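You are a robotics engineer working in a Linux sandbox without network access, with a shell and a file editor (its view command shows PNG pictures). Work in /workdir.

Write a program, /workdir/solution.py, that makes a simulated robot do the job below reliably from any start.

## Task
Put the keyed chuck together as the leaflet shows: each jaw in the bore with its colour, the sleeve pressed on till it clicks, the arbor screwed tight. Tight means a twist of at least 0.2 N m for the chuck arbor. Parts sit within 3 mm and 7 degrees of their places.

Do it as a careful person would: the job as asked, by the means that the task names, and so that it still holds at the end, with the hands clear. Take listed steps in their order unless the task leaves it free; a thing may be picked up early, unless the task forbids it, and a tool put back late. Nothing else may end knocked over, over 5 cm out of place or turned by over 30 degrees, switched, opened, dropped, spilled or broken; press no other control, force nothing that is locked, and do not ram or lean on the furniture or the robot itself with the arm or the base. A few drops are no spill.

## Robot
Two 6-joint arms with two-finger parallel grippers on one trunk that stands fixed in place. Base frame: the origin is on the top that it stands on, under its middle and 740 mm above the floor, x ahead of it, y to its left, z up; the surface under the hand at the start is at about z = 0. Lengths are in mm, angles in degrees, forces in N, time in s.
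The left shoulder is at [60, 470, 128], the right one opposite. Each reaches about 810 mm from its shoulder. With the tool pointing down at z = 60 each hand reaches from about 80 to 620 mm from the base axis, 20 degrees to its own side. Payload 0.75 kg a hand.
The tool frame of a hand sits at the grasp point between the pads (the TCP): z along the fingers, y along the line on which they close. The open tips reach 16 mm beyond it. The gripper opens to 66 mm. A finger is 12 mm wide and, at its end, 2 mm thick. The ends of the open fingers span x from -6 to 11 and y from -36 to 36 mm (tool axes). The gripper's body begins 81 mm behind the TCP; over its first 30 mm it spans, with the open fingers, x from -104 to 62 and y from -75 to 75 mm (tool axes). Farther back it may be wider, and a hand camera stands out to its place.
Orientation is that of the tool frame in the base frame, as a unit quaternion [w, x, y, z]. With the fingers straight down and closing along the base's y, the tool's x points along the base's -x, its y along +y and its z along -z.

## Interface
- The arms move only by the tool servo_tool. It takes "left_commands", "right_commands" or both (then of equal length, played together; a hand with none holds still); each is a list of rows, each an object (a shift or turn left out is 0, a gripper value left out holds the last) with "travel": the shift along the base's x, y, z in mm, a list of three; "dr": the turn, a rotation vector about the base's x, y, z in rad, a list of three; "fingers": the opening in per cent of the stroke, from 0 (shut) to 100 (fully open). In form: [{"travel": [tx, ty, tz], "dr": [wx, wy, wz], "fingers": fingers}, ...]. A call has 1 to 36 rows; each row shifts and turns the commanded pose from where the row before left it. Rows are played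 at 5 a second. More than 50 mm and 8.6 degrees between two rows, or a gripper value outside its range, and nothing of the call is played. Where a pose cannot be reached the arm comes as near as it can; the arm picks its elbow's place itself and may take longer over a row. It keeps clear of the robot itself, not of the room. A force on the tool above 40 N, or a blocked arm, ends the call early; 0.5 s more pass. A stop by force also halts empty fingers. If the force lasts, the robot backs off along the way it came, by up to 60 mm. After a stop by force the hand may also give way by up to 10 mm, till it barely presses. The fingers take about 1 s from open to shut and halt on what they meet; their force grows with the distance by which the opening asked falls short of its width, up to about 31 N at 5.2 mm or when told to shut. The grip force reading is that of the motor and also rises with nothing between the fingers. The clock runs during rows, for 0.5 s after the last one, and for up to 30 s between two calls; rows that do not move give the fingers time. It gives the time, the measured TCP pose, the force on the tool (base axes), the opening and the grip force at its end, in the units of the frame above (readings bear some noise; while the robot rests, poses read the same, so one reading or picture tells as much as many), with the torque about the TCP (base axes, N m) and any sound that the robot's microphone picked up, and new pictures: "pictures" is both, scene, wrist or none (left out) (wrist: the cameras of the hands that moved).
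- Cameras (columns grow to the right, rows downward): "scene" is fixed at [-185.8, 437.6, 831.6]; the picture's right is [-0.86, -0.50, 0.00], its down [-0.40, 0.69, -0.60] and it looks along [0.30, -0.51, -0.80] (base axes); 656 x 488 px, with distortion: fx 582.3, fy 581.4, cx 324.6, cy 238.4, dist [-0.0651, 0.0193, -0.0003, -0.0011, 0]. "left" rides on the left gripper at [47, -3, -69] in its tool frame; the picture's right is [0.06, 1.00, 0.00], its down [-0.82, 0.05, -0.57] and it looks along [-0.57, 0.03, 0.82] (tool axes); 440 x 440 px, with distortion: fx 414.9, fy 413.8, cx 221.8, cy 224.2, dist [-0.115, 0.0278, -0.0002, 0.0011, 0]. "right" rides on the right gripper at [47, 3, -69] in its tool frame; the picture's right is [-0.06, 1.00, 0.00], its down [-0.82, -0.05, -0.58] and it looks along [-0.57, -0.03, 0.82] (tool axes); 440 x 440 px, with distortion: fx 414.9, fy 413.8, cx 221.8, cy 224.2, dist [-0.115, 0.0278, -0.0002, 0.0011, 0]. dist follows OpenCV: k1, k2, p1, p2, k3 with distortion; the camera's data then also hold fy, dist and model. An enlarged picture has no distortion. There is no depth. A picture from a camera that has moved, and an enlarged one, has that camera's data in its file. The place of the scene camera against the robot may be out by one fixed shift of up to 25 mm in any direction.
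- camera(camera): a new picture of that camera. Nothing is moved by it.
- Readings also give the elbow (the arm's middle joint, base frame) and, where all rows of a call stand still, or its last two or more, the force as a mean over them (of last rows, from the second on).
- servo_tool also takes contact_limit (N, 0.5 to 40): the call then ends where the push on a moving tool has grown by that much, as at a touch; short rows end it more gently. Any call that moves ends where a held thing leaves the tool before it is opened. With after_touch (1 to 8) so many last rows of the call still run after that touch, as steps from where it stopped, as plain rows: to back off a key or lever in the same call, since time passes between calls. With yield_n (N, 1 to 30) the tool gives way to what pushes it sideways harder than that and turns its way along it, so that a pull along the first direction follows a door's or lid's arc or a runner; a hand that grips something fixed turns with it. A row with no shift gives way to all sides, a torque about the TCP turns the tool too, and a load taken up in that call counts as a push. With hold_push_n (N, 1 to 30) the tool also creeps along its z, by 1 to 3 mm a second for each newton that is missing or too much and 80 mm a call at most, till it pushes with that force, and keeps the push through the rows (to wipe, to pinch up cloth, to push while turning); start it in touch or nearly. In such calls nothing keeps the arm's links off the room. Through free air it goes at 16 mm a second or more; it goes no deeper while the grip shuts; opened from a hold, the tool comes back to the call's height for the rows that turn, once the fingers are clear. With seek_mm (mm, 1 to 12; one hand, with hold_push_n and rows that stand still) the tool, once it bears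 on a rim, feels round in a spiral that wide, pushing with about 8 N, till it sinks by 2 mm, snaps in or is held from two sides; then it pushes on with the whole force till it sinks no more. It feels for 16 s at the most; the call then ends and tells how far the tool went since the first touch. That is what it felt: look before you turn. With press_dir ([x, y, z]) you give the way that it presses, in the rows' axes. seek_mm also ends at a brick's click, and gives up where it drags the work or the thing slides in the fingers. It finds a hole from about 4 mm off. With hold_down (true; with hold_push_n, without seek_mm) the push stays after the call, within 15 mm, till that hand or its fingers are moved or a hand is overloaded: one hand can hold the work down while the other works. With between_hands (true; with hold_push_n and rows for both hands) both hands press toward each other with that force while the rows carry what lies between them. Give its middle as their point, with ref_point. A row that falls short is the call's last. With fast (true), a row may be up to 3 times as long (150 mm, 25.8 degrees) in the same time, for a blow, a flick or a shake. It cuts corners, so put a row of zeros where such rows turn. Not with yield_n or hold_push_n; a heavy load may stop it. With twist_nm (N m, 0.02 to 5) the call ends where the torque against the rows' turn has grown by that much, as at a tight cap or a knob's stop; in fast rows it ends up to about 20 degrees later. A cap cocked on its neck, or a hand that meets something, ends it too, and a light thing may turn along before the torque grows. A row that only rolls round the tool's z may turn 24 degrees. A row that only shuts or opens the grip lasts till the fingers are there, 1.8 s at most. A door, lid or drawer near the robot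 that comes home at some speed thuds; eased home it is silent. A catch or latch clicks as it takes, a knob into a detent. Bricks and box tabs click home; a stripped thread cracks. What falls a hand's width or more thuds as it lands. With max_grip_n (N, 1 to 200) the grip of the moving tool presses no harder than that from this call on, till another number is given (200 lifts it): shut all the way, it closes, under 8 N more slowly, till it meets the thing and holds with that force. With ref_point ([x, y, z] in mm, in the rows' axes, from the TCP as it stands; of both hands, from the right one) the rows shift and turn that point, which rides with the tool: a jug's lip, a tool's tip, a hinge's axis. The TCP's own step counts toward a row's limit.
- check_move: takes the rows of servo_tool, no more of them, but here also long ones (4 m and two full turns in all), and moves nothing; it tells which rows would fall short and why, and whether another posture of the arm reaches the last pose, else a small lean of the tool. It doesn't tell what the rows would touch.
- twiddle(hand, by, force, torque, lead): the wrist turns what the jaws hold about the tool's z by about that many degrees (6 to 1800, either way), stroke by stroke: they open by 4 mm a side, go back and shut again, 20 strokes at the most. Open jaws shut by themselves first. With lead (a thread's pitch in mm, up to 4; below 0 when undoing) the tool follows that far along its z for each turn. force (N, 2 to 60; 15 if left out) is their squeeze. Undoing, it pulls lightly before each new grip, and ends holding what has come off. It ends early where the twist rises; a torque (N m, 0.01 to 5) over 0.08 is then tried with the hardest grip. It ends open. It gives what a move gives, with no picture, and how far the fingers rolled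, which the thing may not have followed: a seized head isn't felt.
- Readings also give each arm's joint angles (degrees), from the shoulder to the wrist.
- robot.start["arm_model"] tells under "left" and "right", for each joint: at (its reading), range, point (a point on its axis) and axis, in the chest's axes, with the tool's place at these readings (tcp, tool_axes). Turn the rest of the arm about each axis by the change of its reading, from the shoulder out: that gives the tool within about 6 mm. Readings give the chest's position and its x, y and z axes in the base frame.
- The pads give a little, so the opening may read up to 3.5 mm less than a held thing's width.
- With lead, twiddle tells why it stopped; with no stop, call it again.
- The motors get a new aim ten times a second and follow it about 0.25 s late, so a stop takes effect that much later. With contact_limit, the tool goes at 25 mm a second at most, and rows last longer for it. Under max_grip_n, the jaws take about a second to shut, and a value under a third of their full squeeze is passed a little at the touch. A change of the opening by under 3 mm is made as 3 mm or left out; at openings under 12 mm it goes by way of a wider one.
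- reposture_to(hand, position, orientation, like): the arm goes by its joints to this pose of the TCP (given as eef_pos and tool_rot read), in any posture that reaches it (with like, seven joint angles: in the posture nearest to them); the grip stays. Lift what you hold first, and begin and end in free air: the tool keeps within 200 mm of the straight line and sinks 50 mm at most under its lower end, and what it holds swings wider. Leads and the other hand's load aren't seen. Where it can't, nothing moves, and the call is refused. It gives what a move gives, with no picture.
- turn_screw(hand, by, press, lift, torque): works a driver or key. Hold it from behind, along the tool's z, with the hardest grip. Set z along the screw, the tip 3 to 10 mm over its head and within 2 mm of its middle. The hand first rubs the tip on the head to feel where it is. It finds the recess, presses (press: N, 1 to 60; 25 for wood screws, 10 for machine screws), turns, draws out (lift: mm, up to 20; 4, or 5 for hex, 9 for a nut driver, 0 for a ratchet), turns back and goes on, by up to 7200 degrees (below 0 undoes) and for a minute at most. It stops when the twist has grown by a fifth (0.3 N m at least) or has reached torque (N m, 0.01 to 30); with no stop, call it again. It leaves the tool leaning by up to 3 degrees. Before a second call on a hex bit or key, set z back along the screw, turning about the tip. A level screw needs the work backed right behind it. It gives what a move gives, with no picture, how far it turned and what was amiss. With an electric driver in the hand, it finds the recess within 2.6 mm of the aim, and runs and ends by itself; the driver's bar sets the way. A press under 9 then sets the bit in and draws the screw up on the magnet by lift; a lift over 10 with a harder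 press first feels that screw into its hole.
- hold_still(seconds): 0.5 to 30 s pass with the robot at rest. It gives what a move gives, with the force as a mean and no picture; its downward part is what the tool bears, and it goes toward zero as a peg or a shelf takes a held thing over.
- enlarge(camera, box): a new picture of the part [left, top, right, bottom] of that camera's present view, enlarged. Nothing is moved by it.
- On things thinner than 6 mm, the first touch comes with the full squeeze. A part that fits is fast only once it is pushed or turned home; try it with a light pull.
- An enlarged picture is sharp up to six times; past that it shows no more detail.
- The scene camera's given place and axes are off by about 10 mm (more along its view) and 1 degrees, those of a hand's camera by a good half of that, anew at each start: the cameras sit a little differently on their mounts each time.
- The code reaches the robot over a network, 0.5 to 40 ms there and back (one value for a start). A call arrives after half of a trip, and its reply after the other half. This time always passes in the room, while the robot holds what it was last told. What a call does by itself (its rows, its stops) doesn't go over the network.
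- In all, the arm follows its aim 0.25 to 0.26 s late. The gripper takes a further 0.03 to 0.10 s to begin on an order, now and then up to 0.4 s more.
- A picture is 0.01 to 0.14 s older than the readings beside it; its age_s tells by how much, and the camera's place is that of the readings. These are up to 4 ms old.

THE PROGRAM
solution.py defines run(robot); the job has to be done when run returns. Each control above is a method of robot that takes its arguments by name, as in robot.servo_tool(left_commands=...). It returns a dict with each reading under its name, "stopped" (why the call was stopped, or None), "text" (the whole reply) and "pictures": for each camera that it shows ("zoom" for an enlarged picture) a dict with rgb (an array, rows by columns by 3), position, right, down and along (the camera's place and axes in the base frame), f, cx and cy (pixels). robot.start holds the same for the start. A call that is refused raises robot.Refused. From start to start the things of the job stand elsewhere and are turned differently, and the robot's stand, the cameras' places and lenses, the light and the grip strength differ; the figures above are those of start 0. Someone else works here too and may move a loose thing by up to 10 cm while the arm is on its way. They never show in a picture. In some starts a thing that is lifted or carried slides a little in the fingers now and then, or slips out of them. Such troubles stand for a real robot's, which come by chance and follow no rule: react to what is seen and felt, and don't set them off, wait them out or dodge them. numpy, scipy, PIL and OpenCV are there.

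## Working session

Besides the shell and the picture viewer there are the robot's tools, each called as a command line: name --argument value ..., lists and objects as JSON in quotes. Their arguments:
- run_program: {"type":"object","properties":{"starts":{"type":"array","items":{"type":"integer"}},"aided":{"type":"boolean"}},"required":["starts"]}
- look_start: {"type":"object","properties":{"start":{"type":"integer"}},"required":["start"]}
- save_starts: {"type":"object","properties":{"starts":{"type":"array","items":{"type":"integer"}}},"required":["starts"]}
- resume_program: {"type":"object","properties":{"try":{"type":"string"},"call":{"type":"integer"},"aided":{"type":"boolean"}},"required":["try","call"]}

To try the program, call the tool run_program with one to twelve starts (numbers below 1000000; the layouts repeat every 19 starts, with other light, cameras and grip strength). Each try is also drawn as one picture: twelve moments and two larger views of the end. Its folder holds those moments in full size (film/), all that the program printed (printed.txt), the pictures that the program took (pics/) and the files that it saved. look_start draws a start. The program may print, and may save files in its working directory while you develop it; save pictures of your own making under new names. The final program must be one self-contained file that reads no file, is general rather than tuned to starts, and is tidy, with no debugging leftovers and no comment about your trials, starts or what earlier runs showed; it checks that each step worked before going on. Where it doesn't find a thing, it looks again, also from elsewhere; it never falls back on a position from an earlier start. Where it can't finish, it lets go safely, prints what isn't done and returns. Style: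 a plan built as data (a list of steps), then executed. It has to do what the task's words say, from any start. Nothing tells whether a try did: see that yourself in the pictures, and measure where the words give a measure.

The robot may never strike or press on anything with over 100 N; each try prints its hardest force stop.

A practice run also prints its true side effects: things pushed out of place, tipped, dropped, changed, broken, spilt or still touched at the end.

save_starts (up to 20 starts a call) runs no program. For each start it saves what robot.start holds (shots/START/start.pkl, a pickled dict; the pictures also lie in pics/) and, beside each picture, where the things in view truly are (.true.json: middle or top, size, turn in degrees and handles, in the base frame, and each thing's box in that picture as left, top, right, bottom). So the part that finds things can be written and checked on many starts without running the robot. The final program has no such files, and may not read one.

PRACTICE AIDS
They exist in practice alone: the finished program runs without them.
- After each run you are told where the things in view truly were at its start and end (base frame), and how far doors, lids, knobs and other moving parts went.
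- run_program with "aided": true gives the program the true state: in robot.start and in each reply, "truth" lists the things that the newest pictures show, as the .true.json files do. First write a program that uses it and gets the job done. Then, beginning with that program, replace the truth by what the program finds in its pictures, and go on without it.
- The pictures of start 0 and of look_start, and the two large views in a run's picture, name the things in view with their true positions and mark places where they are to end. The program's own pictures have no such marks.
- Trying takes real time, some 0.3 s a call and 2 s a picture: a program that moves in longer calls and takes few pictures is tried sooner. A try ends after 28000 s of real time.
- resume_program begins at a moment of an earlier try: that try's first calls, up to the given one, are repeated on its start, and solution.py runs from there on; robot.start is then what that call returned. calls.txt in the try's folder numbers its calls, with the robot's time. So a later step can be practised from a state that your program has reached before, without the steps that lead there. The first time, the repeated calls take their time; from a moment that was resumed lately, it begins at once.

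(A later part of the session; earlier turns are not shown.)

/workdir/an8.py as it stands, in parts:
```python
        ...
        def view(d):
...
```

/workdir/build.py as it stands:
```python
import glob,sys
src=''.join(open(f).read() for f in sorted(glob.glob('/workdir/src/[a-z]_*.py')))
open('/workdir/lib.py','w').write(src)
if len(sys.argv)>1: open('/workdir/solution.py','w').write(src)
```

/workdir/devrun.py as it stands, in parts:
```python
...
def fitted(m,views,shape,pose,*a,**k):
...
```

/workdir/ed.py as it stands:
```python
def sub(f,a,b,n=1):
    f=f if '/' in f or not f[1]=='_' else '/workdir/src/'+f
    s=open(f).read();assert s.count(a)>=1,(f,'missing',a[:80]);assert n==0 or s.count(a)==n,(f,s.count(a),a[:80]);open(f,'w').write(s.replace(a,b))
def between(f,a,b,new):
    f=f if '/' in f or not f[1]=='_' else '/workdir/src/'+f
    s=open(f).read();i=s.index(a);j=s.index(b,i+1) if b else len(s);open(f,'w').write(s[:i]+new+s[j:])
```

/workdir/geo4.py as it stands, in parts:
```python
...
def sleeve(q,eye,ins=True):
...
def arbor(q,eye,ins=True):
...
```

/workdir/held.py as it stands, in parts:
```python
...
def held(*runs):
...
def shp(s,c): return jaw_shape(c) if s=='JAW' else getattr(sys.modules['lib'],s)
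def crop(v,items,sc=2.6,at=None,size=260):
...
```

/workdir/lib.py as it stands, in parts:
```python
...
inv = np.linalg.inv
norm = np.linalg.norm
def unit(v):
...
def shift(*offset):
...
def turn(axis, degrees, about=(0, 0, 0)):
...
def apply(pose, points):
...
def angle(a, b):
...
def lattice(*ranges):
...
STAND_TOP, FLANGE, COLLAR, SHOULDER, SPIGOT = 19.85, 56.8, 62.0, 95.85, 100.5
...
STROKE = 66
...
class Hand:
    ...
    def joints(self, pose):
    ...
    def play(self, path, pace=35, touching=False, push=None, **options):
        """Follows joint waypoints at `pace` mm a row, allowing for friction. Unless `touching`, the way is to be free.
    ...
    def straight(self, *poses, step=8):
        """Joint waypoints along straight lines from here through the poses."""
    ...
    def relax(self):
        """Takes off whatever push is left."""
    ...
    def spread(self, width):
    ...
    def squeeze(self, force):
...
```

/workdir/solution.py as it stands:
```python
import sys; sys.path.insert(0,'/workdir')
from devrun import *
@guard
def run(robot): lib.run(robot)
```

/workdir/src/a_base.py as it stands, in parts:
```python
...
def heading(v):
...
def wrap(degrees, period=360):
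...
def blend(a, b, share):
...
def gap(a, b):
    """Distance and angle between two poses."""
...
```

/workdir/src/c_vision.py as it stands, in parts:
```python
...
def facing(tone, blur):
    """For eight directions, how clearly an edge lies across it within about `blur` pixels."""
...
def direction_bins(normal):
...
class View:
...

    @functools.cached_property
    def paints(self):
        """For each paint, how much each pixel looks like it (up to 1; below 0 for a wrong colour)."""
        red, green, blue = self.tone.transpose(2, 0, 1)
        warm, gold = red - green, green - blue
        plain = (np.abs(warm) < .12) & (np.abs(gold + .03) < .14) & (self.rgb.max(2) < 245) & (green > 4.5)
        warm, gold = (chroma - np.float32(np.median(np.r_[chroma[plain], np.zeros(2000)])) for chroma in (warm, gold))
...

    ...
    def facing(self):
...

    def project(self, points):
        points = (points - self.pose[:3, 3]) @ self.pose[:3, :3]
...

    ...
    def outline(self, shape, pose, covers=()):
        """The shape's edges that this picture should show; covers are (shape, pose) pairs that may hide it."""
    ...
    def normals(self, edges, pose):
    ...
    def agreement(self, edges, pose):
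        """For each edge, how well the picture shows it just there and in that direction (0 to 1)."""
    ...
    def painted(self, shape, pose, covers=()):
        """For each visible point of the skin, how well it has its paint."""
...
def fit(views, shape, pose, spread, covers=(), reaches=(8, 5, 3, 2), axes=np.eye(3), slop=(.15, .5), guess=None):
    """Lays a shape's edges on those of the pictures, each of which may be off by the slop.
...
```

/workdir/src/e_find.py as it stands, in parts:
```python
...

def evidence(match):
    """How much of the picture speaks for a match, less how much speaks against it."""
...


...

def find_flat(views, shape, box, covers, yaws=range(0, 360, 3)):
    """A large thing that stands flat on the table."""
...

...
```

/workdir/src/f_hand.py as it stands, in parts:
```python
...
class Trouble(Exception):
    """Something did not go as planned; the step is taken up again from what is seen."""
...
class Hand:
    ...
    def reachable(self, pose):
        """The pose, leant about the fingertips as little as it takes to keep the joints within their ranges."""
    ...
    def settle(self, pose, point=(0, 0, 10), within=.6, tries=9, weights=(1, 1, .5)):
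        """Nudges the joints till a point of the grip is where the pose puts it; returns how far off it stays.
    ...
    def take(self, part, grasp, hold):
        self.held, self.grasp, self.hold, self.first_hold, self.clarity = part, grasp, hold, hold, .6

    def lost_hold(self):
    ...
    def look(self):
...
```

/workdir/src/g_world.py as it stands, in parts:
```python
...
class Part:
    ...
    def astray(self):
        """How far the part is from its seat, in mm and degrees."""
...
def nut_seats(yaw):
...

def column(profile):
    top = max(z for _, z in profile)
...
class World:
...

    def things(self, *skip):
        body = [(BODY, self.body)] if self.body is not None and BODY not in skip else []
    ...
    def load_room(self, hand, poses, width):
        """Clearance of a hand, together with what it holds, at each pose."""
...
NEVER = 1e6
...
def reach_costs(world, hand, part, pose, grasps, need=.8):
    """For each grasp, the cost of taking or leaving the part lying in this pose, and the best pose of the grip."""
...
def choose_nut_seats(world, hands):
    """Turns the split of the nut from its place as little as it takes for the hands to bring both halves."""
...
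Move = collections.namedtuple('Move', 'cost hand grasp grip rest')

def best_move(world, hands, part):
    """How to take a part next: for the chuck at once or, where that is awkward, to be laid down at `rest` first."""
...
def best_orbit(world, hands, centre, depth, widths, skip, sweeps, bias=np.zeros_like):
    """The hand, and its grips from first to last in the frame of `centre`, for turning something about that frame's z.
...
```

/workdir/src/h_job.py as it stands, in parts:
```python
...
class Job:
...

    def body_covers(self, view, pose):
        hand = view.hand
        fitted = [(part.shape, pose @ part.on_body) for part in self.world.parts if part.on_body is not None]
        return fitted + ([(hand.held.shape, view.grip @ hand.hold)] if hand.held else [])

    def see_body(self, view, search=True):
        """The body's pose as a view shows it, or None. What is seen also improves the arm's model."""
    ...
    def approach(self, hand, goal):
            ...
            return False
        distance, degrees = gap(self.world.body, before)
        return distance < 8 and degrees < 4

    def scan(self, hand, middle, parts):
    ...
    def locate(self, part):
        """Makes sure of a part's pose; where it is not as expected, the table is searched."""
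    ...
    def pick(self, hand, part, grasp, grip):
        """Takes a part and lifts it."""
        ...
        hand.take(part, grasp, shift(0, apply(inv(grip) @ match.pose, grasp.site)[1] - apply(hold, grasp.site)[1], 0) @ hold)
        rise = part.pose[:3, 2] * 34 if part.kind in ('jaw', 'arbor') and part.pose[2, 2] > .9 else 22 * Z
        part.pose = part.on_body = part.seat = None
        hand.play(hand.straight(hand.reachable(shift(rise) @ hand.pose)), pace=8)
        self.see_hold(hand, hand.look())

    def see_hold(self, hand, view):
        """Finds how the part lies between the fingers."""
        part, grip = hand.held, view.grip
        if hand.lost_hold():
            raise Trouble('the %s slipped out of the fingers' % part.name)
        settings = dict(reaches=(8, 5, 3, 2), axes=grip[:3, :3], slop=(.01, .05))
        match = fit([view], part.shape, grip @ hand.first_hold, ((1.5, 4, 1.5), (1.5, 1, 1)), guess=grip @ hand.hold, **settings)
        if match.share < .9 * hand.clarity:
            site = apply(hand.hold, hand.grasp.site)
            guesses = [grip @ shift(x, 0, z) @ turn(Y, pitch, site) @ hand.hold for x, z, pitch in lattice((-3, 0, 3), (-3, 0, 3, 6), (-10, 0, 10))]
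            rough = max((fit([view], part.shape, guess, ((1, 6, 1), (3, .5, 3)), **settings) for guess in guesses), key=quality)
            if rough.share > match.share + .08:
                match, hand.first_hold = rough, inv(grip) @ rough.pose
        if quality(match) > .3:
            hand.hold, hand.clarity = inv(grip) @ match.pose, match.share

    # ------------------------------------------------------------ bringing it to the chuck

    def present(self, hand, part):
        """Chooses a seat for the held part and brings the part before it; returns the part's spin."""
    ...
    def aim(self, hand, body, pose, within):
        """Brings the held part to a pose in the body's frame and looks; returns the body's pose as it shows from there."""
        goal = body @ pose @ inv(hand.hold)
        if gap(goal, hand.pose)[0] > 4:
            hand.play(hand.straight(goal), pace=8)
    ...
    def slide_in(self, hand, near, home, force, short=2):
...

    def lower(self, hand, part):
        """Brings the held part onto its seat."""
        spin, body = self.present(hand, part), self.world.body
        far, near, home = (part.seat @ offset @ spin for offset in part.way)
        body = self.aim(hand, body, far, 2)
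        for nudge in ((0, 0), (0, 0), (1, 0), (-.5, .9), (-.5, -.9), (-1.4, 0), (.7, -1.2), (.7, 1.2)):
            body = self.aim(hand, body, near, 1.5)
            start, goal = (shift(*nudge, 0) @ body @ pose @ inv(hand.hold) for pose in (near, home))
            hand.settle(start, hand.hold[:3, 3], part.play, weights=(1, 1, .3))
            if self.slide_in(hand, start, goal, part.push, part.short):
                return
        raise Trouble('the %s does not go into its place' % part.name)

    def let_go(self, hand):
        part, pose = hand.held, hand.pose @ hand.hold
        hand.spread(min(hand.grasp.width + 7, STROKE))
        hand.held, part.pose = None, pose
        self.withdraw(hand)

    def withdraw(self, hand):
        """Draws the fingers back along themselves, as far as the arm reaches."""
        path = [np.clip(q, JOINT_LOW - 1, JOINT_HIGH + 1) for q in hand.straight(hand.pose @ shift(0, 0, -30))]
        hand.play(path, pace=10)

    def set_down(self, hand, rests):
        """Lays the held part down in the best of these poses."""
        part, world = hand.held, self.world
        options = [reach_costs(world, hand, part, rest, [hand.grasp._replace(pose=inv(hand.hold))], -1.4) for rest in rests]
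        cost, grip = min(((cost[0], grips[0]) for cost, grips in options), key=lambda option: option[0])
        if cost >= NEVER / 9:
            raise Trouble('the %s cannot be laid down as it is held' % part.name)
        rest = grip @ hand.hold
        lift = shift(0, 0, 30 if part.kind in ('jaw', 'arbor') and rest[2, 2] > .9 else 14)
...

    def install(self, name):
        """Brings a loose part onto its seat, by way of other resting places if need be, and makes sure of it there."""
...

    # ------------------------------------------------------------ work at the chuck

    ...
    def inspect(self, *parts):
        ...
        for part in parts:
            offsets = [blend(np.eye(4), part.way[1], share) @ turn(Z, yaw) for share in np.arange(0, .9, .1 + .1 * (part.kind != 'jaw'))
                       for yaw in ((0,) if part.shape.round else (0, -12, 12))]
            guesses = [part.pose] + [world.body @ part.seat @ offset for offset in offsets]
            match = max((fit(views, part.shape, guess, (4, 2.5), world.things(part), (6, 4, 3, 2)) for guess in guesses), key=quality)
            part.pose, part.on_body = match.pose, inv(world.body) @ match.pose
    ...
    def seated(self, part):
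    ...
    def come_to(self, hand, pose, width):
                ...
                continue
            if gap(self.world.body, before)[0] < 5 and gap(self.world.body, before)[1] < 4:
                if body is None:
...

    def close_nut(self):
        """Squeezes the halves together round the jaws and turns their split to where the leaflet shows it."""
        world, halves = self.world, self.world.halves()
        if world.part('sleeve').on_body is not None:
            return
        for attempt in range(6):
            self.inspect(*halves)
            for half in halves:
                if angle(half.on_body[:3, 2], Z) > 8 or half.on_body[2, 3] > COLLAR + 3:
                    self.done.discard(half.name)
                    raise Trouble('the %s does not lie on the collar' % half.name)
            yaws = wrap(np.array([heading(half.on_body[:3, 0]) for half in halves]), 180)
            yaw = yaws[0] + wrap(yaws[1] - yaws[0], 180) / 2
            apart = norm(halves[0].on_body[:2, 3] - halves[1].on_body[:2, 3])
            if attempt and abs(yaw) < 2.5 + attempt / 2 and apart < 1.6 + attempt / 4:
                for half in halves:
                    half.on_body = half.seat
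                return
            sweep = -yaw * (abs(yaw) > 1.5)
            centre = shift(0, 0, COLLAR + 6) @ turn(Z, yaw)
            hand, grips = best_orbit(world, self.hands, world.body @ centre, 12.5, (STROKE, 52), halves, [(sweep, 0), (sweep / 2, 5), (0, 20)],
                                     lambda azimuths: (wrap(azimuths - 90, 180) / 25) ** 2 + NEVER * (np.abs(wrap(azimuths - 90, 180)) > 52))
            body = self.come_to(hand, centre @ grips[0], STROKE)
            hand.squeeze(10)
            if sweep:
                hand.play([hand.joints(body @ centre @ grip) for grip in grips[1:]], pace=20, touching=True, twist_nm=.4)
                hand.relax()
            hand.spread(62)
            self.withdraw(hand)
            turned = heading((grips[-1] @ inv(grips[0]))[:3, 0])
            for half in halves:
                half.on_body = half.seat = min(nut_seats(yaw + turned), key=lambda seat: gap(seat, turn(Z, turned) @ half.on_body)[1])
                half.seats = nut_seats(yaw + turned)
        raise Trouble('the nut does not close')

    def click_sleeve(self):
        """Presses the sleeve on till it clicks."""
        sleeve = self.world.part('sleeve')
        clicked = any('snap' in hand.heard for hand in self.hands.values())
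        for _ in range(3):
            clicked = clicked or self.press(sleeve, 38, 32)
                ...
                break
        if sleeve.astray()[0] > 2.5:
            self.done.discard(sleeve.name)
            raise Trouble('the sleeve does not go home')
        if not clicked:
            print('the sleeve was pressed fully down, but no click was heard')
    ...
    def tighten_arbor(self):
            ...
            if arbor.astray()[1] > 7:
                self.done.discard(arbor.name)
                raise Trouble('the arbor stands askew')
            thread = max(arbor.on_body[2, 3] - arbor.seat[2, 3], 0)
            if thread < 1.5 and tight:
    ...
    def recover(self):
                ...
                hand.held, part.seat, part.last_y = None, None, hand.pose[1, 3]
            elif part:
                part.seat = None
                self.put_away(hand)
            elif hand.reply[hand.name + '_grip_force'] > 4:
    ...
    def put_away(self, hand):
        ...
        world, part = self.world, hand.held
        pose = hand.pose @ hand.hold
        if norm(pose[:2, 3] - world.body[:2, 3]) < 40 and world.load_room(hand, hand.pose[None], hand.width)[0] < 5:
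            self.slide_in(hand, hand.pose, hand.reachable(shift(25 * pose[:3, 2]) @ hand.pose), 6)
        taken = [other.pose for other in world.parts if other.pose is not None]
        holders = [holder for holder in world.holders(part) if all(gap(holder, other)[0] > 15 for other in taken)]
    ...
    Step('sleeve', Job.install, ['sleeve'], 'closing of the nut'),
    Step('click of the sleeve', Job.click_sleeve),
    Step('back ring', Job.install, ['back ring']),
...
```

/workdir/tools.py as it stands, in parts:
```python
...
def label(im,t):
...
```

View /workdir/tmp/a.png

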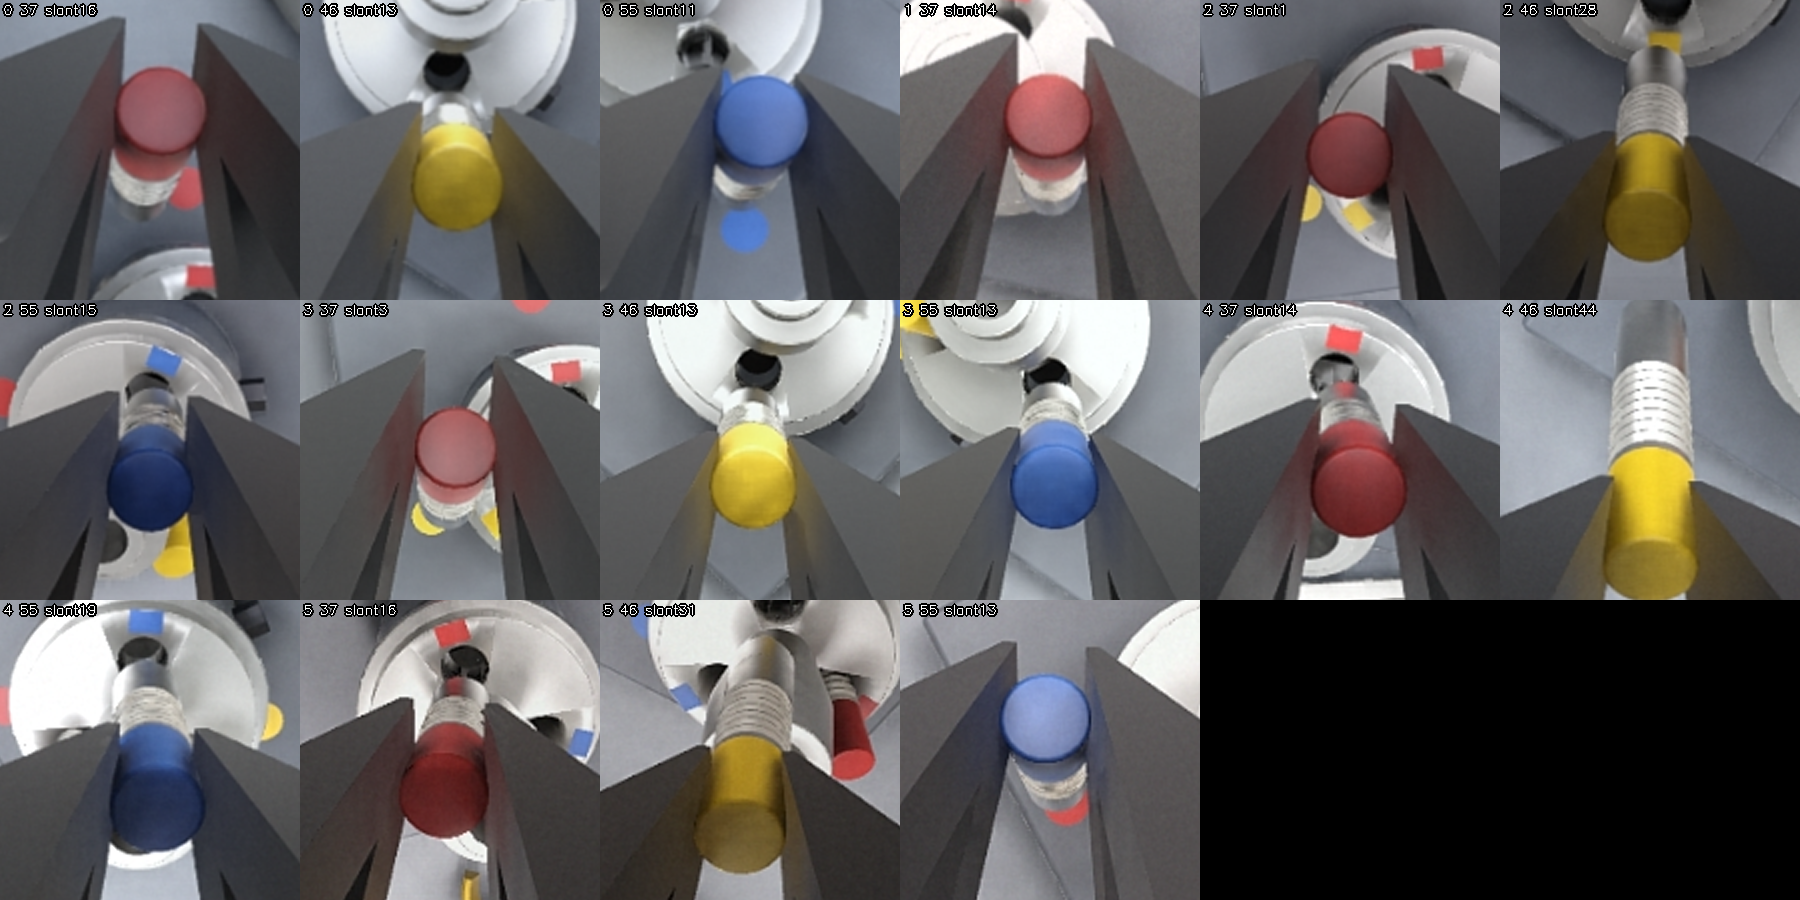

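View /workdir/start0/pics/000_scene.png

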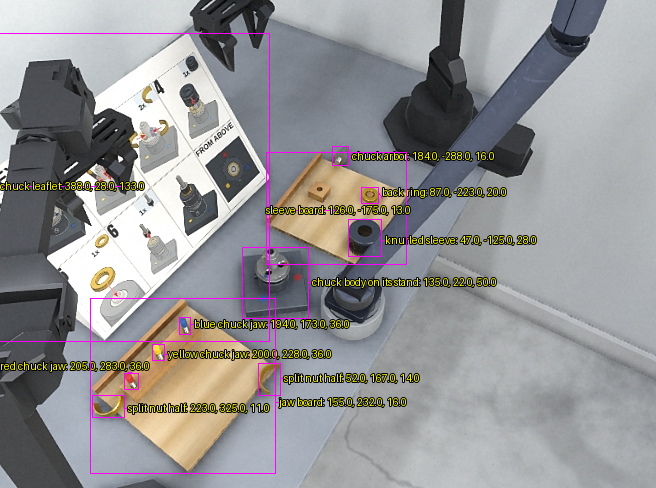

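```bash
cd /workdir
python - <<'E'
from ed import *
between('e_find.py','def evidence(match):','def find_flat','''def distinct(view, edges, pose):
    """The edges' pixels and normals, with weights that count edges only once where they crowd or run along a finger."""
    uv, normal = view.normals(edges, pose)
    crowd = np.exp(-np.sum((uv[:, None] - np.r_[uv, view.finger_edges]) ** 2, axis=2) / 12)
    return uv, normal, 1 / crowd.sum(1)


def evidence(view, shape, hold):
    """How much of a picture speaks for a part being held in this way, less how much speaks against it."""
    pose = view.grip @ hold
    edges, paint = view.outline(shape, pose), view.painted(shape, pose)
    return distinct(view, edges, pose)[2] @ (view.agreement(edges, pose) - .3) + (paint - .6).sum() / 4 if len(edges) else 0


def fit_hold(view, shape, hold, spread, guess=None):
    match = fit([view], shape, view.grip @ hold, spread, reaches=(6, 4, 3, 2), axes=view.grip[:3, :3], slop=(.01, .05),
                guess=None if guess is None else view.grip @ guess)
    return inv(view.grip) @ match.pose


def find_hold(view, shape, hold, site):
    """The likeliest pose of a held part that may have slid, or pivoted about its site, between the flat pads."""
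    slides, guesses = lattice(np.arange(-14, 14.1, .7), [0], np.arange(-4, 4.)), []
    for pitch, depth in lattice(range(-36, 37, 4), (-4, 4, 12, 20)):
        trial = shift(0, 0, depth) @ turn(Y, pitch, apply(hold, site)) @ hold
        edges = view.outline(shape, view.grip @ trial)
        if len(edges):
            _, normal, weights = distinct(view, edges, view.grip @ trial)
            uv = view.project(apply(view.grip, apply(trial, edges[:, :3]) + slides[:, None]))
            u, v = np.int32(np.clip(uv + .5, 0, view.size - 1)).T
            score = weights @ (view.facing[direction_bins(normal)[:, None], v, u] - .12)
            guesses.append((score.max(), shift(slides[score.argmax()]) @ trial))
    guesses.sort(key=lambda guess: -guess[0])
    holds = [fit_hold(view, shape, guess, ((1, 6, 1), (3, .7, 3))) for _, guess in guesses[:12]]
    return max([hold, *holds], key=functools.partial(evidence, view, shape))


''')
sub('c_vision.py','''    def project(self, points):''','''    @functools.cached_property
    def finger_edges(self):
        fingers, grip = self.covers[0]
        return self.project(apply(grip, fingers.curves[:, :3]))

    def project(self, points):''')
E
python build.py
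cat > t.py <<'E'
from held import *
site={'JAW':(0,0,49),'HALF':(2.5,0,6),'SLEEVE':(0,0,26),'RING':(0,0,2.5),'ARBOR':(0,0,22)}
rng=np.random.default_rng(0);ims=[];N=0;E=[]
for r,n,s,c,v,h,f in held('043','041_start12'):
    if s not in sys.argv[1:]: continue
    sh=shp(s,c);t=time.time();N+=1
    L=fit_hold(v,sh,f,((1.5,4,1.5),(1.5,1,1)))
    p=shift(rng.uniform(-5,5),0,rng.uniform(-12,2))@turn(Y,rng.uniform(-15,15),apply(f,site[s]))@f
    d=find_hold(v,sh,p,site[s]);dz=(inv(L)@d)[:3,3];eL,eg=evidence(v,sh,L),evidence(v,sh,d);E.append(eL)
    bad=norm(dz[:2])>1.8 or abs(dz[2])>3 or angle(d[:3,2],L[:3,2])>4
    if bad or eg>eL+6:
        print(r[9:],n,s,f'loc {eL:.0f} | glob {eg:.0f}',dz.round(1),f'{angle(d[:3,2],L[:3,2]):.0f}deg {time.time()-t:.1f}s')
        ims.append(label(crop(v,[(sh,v.grip@d)],2 if s=='JAW' else .8,apply(v.grip@d,sh.middle if s!='JAW' else (0,0,38)),260),f'{r[9:]} {n} {eL:.0f} {eg:.0f}'))
print(N,np.percentile(E,[0,5,25,50,75]))
if ims: sheet(ims[:28],7)
E
python t.py JAW
```

```text
0 48 JAW loc 13 | glob 12 [ 1.9 -0.9  2. ] 3deg 1.4s
1 49 JAW loc -0 | glob 17 [ 1.6  0.2 -3.6] 0deg 1.3s
2 38 JAW loc 9 | glob 15 [-7.9  3.3  4.3] 9deg 1.4s
2 39 JAW loc 10 | glob 15 [-12.7   4.7   7. ] 14deg 1.4s
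2 58 JAW loc 12 | glob 20 [3.1 3.2 1.1] 4deg 1.4s
2 59 JAW loc 11 | glob 19 [3.1 3.4 1.1] 5deg 1.3s
3 36 JAW loc 7 | glob 11 [ 2.9 -5.5 -2.3] 7deg 1.3s
3 37 JAW loc 12 | glob 14 [ 0.8 -2.5 -5.3] 4deg 1.2s
3 39 JAW loc 9 | glob 10 [-1.2  4.6 -0.8] 5deg 1.3s
3 46 JAW loc 17 | glob 18 [ 0.  -0.  -4.4] 1deg 1.2s
3 47 JAW loc 19 | glob 18 [ 0.1  0.1 -3.7] 1deg 1.2s
4 55 JAW loc 16 | glob 15 [-0.2 -0.4 -3.5] 2deg 1.3s
4 60 JAW loc 9 | glob 20 [ 6.2 -1.2 -0.3] 7deg 1.3s
4 61 JAW loc 9 | glob 22 [ 7.1 -1.3 -0.7] 9deg 1.3s
4 62 JAW loc 6 | glob 22 [11.5 -2.8  1.2] 13deg 1.3s
12 36 JAW loc 21 | glob 22 [ 0.6 -0.  -3.2] 2deg 1.3s
12 45 JAW loc 10 | glob 12 [2.2 0.4 1.5] 2deg 1.3s
12 47 JAW loc 6 | glob 5 [ 6.   0.4 -2.1] 6deg 1.3s
12 48 JAW loc 7 | glob 8 [-4.1 -0.5 -2. ] 5deg 1.3s
84 [-0.22  7.47 16.1  19.45 21.68]
```

View /workdir/tmp/a.png

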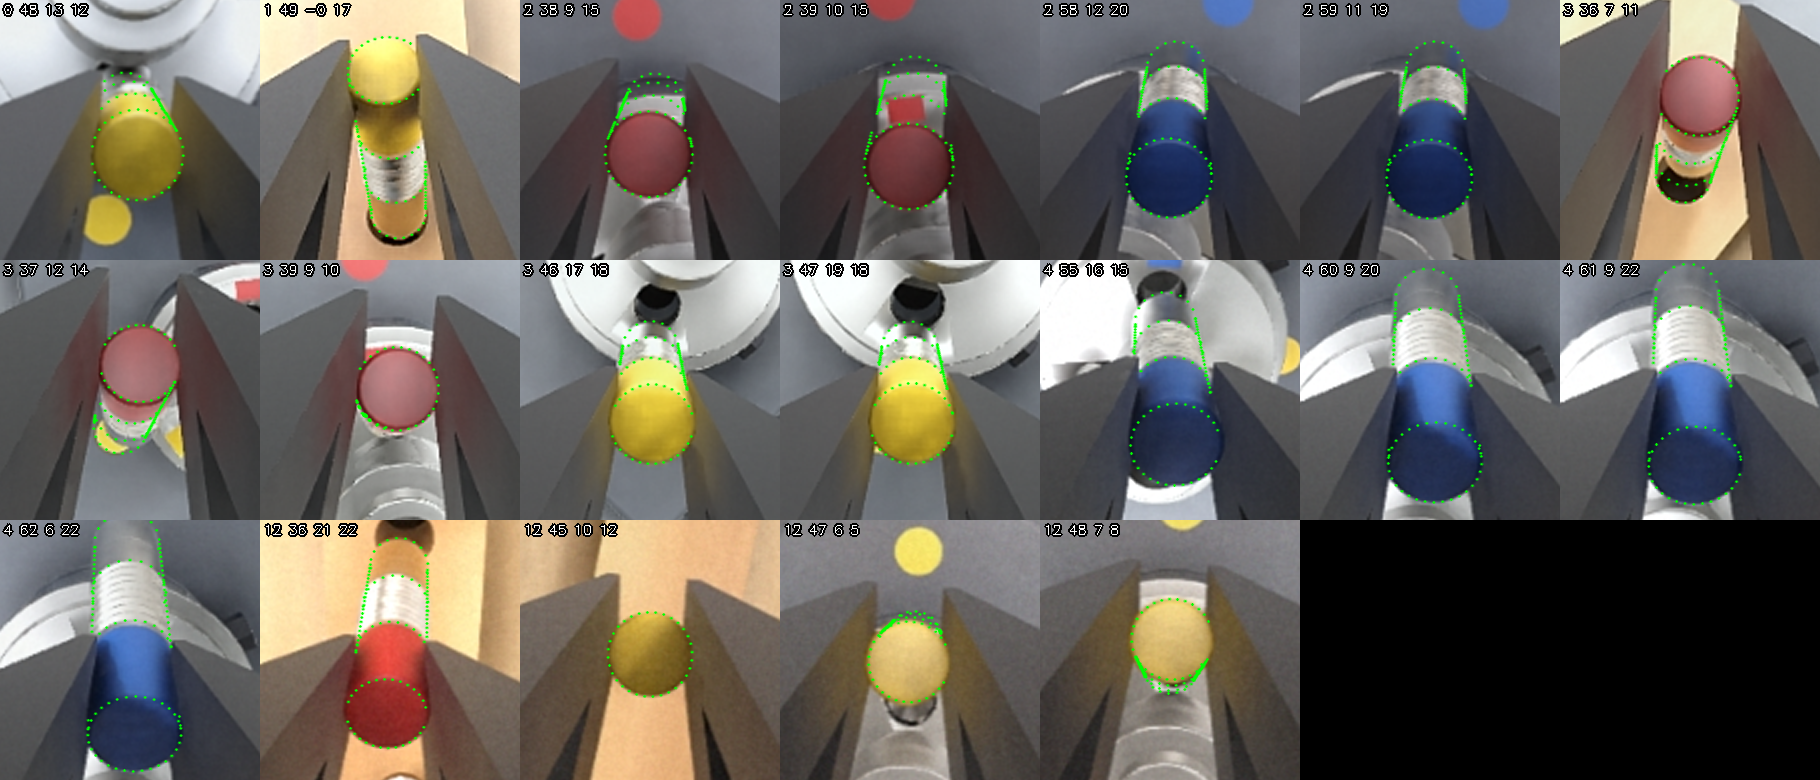

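```bash
cd /workdir && python - <<'E'
from ed import *
sub('e_find.py','((1, 6, 1), (3, .7, 3))','((.3, 6, .3), (3, .5, 3))')
E
python build.py; python t.py HALF SLEEVE RING ARBOR
```

```text
0 64 HALF loc 57 | glob 53 [-1.8 -0.   0.6] 3deg 1.1s
0 65 HALF loc 54 | glob 49 [-1.8  0.   0.6] 3deg 1.1s
0 66 HALF loc -20 | glob -11 [-8.5 -0.5  6.5] 15deg 1.1s
0 98 RING loc 51 | glob 55 [-0.   0.2  1.1] 6deg 1.1s
3 78 HALF loc -1 | glob 62 [-1.7  0.3  0.3] 1deg 1.3s
3 79 HALF loc -1 | glob 62 [-1.6  0.4  0. ] 1deg 1.3s
3 80 HALF loc -3 | glob 63 [-1.6  0.3  0. ] 2deg 1.3s
3 91 SLEEVE loc -33 | glob 88 [  2.8  -0.8 -17.3] 3deg 1.4s
3 92 SLEEVE loc -32 | glob 79 [  2.7  -0.9 -17.3] 2deg 1.4s
3 93 SLEEVE loc -32 | glob 74 [  2.8  -0.8 -17.2] 3deg 1.4s
3 94 SLEEVE loc -23 | glob 79 [ 13.8  -3.  -13.3] 19deg 1.4s
12 98 RING loc 56 | glob 59 [ 0.3  0.  -0.8] 5deg 1.2s
62 [-32.87 -22.68  43.47  62.06  71.19]
```

View /workdir/tmp/a.png

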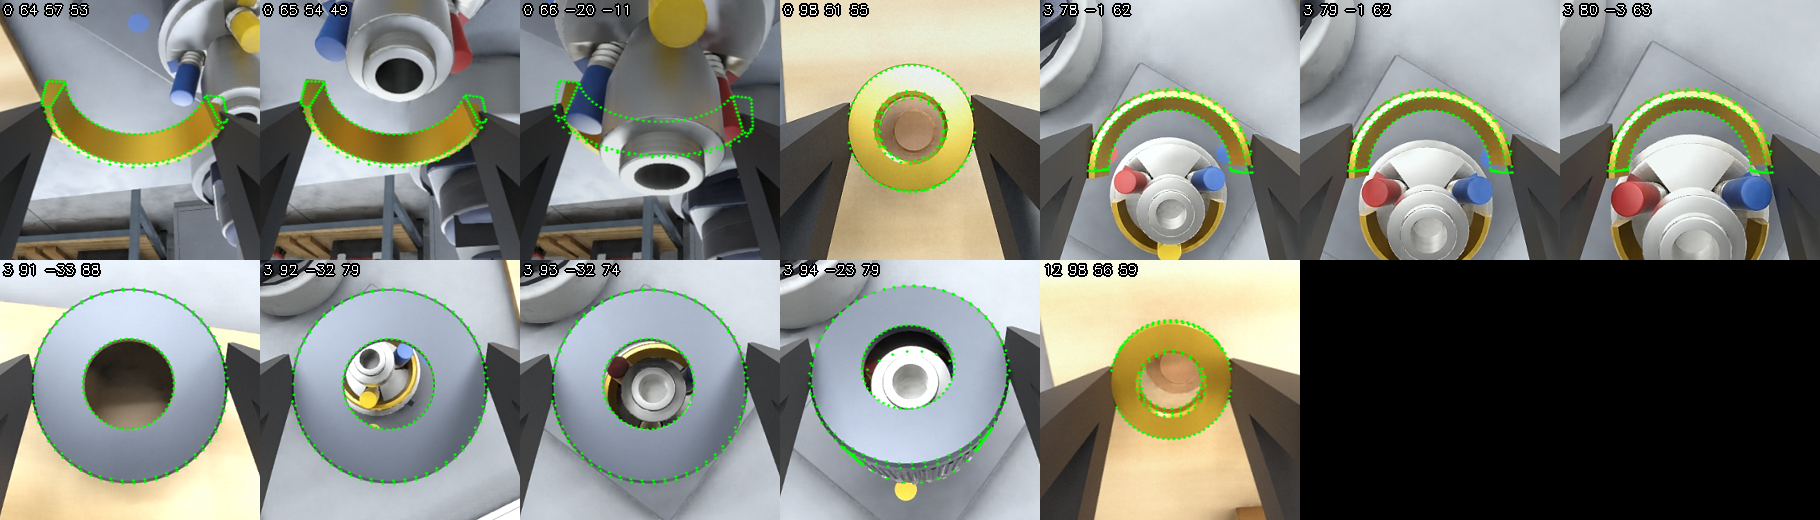

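```bash
cd /workdir && python - <<'E'
from ed import *
between('e_find.py','def fit_hold(','def find_hold','''def fit_hold(view, shape, hold, guess=None, spread=((1.5, 4, 1.5), (1.5, 1, 1))):
    match = fit([view], shape, view.grip @ hold, spread, reaches=(6, 4, 3, 2), axes=view.grip[:3, :3], slop=(.01, .05),
                guess=None if guess is None else view.grip @ guess)
    return inv(view.grip) @ match.pose


''')
sub('e_find.py',"""    holds = [fit_hold(view, shape, guess, ((.3, 6, .3), (3, .5, 3))) for _, guess in guesses[:12]]
    return max([hold, *holds], key=functools.partial(evidence, view, shape))
""","""    holds = [fit_hold(view, shape, guess, spread=((.3, 6, .3), (3, .5, 3))) for _, guess in guesses[:12]]
    return fit_hold(view, shape, max([hold, *holds], key=functools.partial(evidence, view, shape)))
""")
between('h_job.py','    def see_hold(self','    # ------------------------------------------------------------ bringing it','''    def see_hold(self, hand, view):
        """Finds how the part lies between the fingers; one that has shifted there gets a new first hold."""
        part, view = hand.held, copy.copy(view)
        if hand.lost_hold():
            raise Trouble('the %s slipped out of the fingers' % part.name)
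        view.covers = [*view.covers, (BODY, self.world.body), *self.world.fitted(self.world.body)]
        hold, found = fit_hold(view, part.shape, hand.first_hold, hand.hold), find_hold(view, part.shape, hand.hold, hand.grasp.site)
        clarity, rival = evidence(view, part.shape, hold), evidence(view, part.shape, found)
        if rival > max(1.15 * clarity + (1.5 if clarity < .75 * hand.clarity else 6), 9):
            hand.first_hold, hold, clarity = found, found, rival
        if clarity > 4:
            hand.hold, hand.clarity = hold, clarity

''')
sub('f_hand.py','self.clarity = part, grasp, hold, hold, .6','self.clarity = part, grasp, hold, hold, 0')
sub('g_world.py','''    def things(self, *skip):''','''    def fitted(self, body):
        return [(part.shape, body @ part.on_body) for part in self.parts if part.on_body is not None]

    def things(self, *skip):''')
between('h_job.py','    def body_covers(self','    def see_body(','''    def body_covers(self, view, pose):
        hand = view.hand
        return self.world.fitted(pose) + ([(hand.held.shape, view.grip @ hand.hold)] if hand.held else [])

''')
sub('h_job.py','''        goal = body @ pose @ inv(hand.hold)
        if gap(goal''','''        goal = hand.reachable(body @ pose @ inv(hand.hold))
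        if gap(goal''')
between('h_job.py','    def lower(self','    def let_go(','''    def lower(self, hand, part):
        """Brings the held part onto its seat. If it shifts in the fingers on the way, it is drawn back and presented anew."""
        planned = None
        for nudge in ((0, 0), (0, 0), (0, 0), (1, 0), (-.5, .9), (-.5, -.9), (-1.4, 0), (.7, -1.2), (.7, 1.2)):
            if planned is None or not alike(hand.hold, planned, 5, 7):
                self.draw_back(hand)
                spin, planned = self.present(hand, part), hand.hold
                far, near, home = (part.seat @ offset @ spin for offset in part.way)
                body = self.aim(hand, self.world.body, far, 2)
            if alike(hand.hold, planned, 5, 7):
                body = self.aim(hand, body, near, 1.5)
            if alike(hand.hold, planned, 5, 7):
                start, goal = (hand.reachable(shift(*nudge, 0) @ body @ pose @ inv(hand.hold)) for pose in (near, home))
                hand.settle(start, hand.hold[:3, 3], part.play, weights=(1, 1, .3))
                through = self.slide_in(hand, start, goal, part.push, part.short)
                self.see_hold(hand, hand.look())
                off = inv(body @ home) @ hand.pose @ hand.hold
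                if through and norm(off[:2, 3]) < 4.5 and off[2, 3] < part.short + 3 and angle(off[:3, 2], Z) < 9:
                    return
        raise Trouble('the %s does not go into its place' % part.name)

    def draw_back(self, hand):
        """Draws the held part clear of the chuck, the way it came."""
        part, body = hand.held, self.world.body
        if part.seat is not None and self.world.load_room(hand, hand.pose[None], hand.width)[0] < 5:
            for offset in part.way[1::-1]:
                back = (body @ part.seat @ offset)[:3, 3] - (hand.pose @ hand.hold)[:3, 3]
                way = unit(apply(body @ part.seat, part.way[0][:3, 3]) - apply(body @ part.seat, part.way[-1][:3, 3]))
                if back @ way > 1:
                    self.slide_in(hand, hand.pose, hand.reachable(shift(back) @ hand.pose), 6)

''')
E
grep -n "def alike\|def gap" src/*.py
```

```text
src/a_base.py:86:def gap(a, b):
```

```bash
cd /workdir && cat >> src/a_base.py <<'E'


def alike(a, b, distance, degrees):
    return gap(a, b)[0] < distance and gap(a, b)[1] < degrees
E
python - <<'E'
from ed import *
between('h_job.py','    def draw_back(self','    def let_go(','''    def draw_back(self, hand):
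        """Draws the held part clear of its seat, the way it came."""
        part = hand.held
        for offset in part.way[1::-1] if part.seat is not None else ():
            seat, here = self.world.body @ part.seat, (hand.pose @ hand.hold)[:3, 3]
            if norm(offset[:3, 3]) > norm(here - seat[:3, 3]) + 1:
                self.slide_in(hand, hand.pose, hand.reachable(shift((seat @ offset)[:3, 3] - here) @ hand.pose), 8)
        part.seat = None

''')
sub('h_job.py','''        rise = part.pose[:3, 2] * 34 if part.kind in ('jaw', 'arbor') and part.pose[2, 2] > .9 else 22 * Z
        part.pose = part.on_body = part.seat = None
        hand.play(hand.straight(hand.reachable(shift(rise) @ hand.pose)), pace=8)
''','''        rise = part.pose[:3, 2] * 34 if part.kind in ('jaw', 'arbor') and part.pose[2, 2] > .9 else 22 * Z
        part.pose = part.on_body = None
        if part.seat is None:
            hand.play(hand.straight(hand.reachable(shift(rise) @ hand.pose)), pace=8)
        self.draw_back(hand)
''')
sub('h_job.py','''        distance, degrees = gap(self.world.body, before)
        return distance < 8 and degrees < 4
''','''        return alike(self.world.body, before, 8, 4)
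''')
sub('h_job.py','if gap(self.world.body, before)[0] < 5 and gap(self.world.body, before)[1] < 4:','if alike(self.world.body, before, 5, 4):')
between('h_job.py','    def install(self','    # ------------------------------------------------------------ work at the chuck','''    def fetch(self, part):
        """Takes a loose part so that it can be fitted, by way of other resting places if need be; returns the hand."""
        for _ in range(5):
            self.locate(part)
            move = best_move(self.world, self.hands.values(), part)
            self.pick(move.hand, part, move.grasp, move.grip)
            if move.rest is None:
                return move.hand
            self.set_down(move.hand, [move.rest])
        raise Trouble('the %s does not come to lie so that it can be fitted' % part.name)

    def reject(self, part, fault):
        """Takes a badly fitted part off the chuck again."""
        self.done.discard(part.name)
        move = min(takings(self.world, self.hands.values(), part), key=lambda move: move.cost)
        if move.cost < NEVER / 9:
            self.pick(move.hand, part, move.grasp, move.grip)
        raise Trouble('the %s %s' % (part.name, fault))

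    def install(self, name):
        """Brings a part onto its seat and makes sure of it there."""
        world, part = self.world, self.world.part(name)
        if part.on_body is None:
            if part.kind == 'half' and all(half.on_body is None for half in world.halves()):
                choose_nut_seats(world, self.hands)
            hand = self.fetch(part)
            self.lower(hand, part)
            part.on_body = part.seat
            self.let_go(hand)
        if not self.seated(part):
            self.reject(part, 'does not sit in its place')

''')
sub('g_world.py','''def best_move(world, hands, part):''','''def takings(world, hands, part):
    """Each hand's easiest way to take a part, whatever is to follow."""
    for hand in hands:
        cost, grips = reach_costs(world, hand, part, part.pose, part.grasps, 0)
        k = (cost + [grasp.cost for grasp in part.grasps]).argmin()
        yield Move(cost[k] + part.grasps[k].cost, hand, part.grasps[k], grips[k], None)


def best_move(world, hands, part):''')
between('h_job.py','    def close_nut(self','    def click_sleeve(','''    def close_nut(self):
        """Brings the halves together round the jaws and turns their split to where the leaflet shows it."""
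        world, halves = self.world, self.world.halves()
        if world.part('sleeve').on_body is not None:
            return
        for attempt in range(8):
            self.inspect(*halves)
            for half in halves:
                if angle(half.on_body[:3, 2], Z) > 8 or half.on_body[2, 3] > COLLAR + 3:
                    self.reject(half, 'does not lie on the collar')
            yaws = wrap(np.array([heading(half.on_body[:3, 0]) for half in halves]), 180)
            yaw = yaws[0] + wrap(yaws[1] - yaws[0], 180) / 2
            gape, slip, _ = halves[0].on_body[:3, :3].T @ (halves[0].on_body - halves[1].on_body)[:3, 3]
            gape, sweep = max(gape, 0), -yaw * (abs(yaw) > 3 + attempt / 4)
            if not sweep and np.hypot(gape, slip) < 1.1 + attempt / 6:
                for half in halves:
                    half.on_body = half.seat = min(nut_seats(yaw), key=lambda seat: gap(seat, half.on_body)[1])
                return
            self.grip_nut(yaw, sweep, heading((gape, slip)))
        raise Trouble('the nut does not close')

    def grip_nut(self, yaw, sweep, offset):
        """Turns the nut by `sweep`, or else just closes the fingers to its width, from the side to which its halves are offset.

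        Under a firm grip the halves slide past each other, unless it is square to their split or along it.
        """
        def bias(azimuths):
            square = np.abs(wrap(azimuths - 90, 180))
            return NEVER * ((square > 11) & (square < 84)) + square / 30 if sweep else (wrap(azimuths - 90 - offset, 180) / 15) ** 2

        world, halves, centre = self.world, self.world.halves(), shift(0, 0, COLLAR + 6) @ turn(Z, yaw)
        sweeps = [(sweep, 0), (sweep / 2, 6), (sweep / 4, 12)]
        hand, grips = best_orbit(world, self.hands, world.body @ centre, 12.5, (STROKE, 52), halves, sweeps, bias)
        body = self.come_to(hand, centre @ grips[0], STROKE)
        if sweep:
            hand.squeeze(10)
            hand.play([hand.joints(body @ centre @ grip) for grip in grips[1:]], pace=20, touching=True, twist_nm=.4)
            hand.relax()
        else:
            hand.spread(47.2)
        hand.spread(62)
        self.withdraw(hand)
        turned = heading((grips[-1] @ inv(grips[0]))[:3, 0])
        for half in halves:
            half.on_body, half.seats = turn(Z, turned) @ half.on_body, nut_seats(yaw + turned)
            half.seat = min(half.seats, key=lambda seat: gap(seat, half.on_body)[1])

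''')
sub('h_job.py','''        if sleeve.astray()[0] > 2.5:
            self.done.discard(sleeve.name)
            raise Trouble('the sleeve does not go home')
''','''        if sleeve.astray()[0] > 2.5:
            self.reject(sleeve, 'does not go home')
''')
sub('h_job.py','''                self.done.discard(arbor.name)
                raise Trouble('the arbor stands askew')
''','''                self.reject(arbor, 'stands askew')
''')
sub('h_job.py',"Step('click of the sleeve', Job.click_sleeve),","Step('click of the sleeve', Job.click_sleeve, (), 'closing of the nut'),")
sub('h_job.py','''            elif part:
                part.seat = None
                self.put_away(hand)''','''            elif part:
                self.draw_back(hand)
                self.put_away(hand)''')
sub('h_job.py','''        pose = hand.pose @ hand.hold
        if norm(pose[:2, 3] - world.body[:2, 3]) < 40 and world.load_room(hand, hand.pose[None], hand.width)[0] < 5:
            self.slide_in(hand, hand.pose, hand.reachable(shift(25 * pose[:3, 2]) @ hand.pose), 6)
''','')
between('h_job.py','            offsets = [blend(np.eye(4), part.way[1]','            match = max((fit(views, part.shape, guess, (4, 2.5)','''            guesses = [part.pose] + [world.body @ part.seat @ offset for offset in STRAYS[part.kind]]
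''')
sub('g_world.py','''def column(profile):''','''# How a part that has been let go may lie off its seat.
STRAYS = {
    'jaw': [shift(0, 0, z) for z in range(0, 31, 3)],
    'half': [shift(x, y, 0) @ turn(Z, yaw) for x, y, yaw in lattice((-1, 2, 5, 8), (-3, 0, 3), (-12, 0, 12))],
    'sleeve': [shift(0, 0, z) for z in range(0, 21, 4)],
    'ring': [shift(0, 0, z) for z in (0, 2.5, 5)],
    'arbor': [shift(0, 0, z) for z in range(0, 16, 3)],
}


def column(profile):''')
E
python build.py; python -c "import lib"; cat shots/1/pics/*scene.true.json | head -c 1500; ls shots/1 shots/1/pics
```

```text
{"time_s": 0.0, "things": [{"name": "chuck body on its stand", "centre": [128.0, 9.0, 50.0], "size": [110.0, 100.0, 100.0], "yaw": 64.0, "tilt": 0, "foot_top_z": [0.0, 101.0], "box": [267, 246, 349, 327]}, {"name": "red chuck jaw", "centre": [205.0, 335.0, 36.0], "size": [9.0, 9.0, 54.0], "yaw": -81.0, "tilt": 0, "foot_top_z": [9.0, 63.0], "box": [85, 350, 98, 372]}, {"name": "yellow chuck jaw", "centre": [214.0, 281.0, 36.0], "size": [9.0, 9.0, 54.0], "yaw": -81.0, "tilt": 0, "foot_top_z": [9.0, 63.0], "box": [119, 326, 130, 349]}, {"name": "blue chuck jaw", "centre": [222.0, 226.0, 36.0], "size": [9.0, 9.0, 54.0], "yaw": -81.0, "tilt": 0, "foot_top_z": [9.0, 63.0], "box": [150, 305, 161, 327]}, {"name": "split nut half", "centre": [80.0, 243.0, 12.0], "size": [24.0, 49.0, 10.0], "yaw": -108.0, "tilt": 17, "foot_top_z": [0.0, 24.0], "box": [194, 377, 220, 412]}, {"name": "split nut half", "centre": [172.0, 225.0, 14.0], "size": [24.0, 49.0, 10.0], "yaw": -96.0, "tilt": 0, "foot_top_z": [9.0, 19.0], "box": [163, 339, 189, 366]}, {"name": "back ring", "centre": [89.0, -253.0, 20.0], "size": [32.0, 32.0, 5.0], "yaw": -78.0, "tilt": 0, "foot_top_z": [17.0, 22.0], "box": [416, 231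, 433, 243]}, {"name": "knurled sleeve", "centre": [157.0, -119.0, 28.0], "size": [55.0, 55.0, 39.0], "yaw": -142.0, "tilt": 0, "foot_top_z": [9.0, 48.0], "box": [331, 231, 364, 266]}, {"name": "chuck arbor", "centre": [126.0, -314.0, 13.0], "size": [25.0, 25.0, 66.0], "yaw": -12.0, "tilt": 90, "foot_topshots/1:
pics
start.pkl

shots/1/pics:
000_left.json
000_left.png
000_left.true.json
000_right.json
000_right.png
000_right.true.json
000_scene.json
000_scene.png
000_scene.true.json
```

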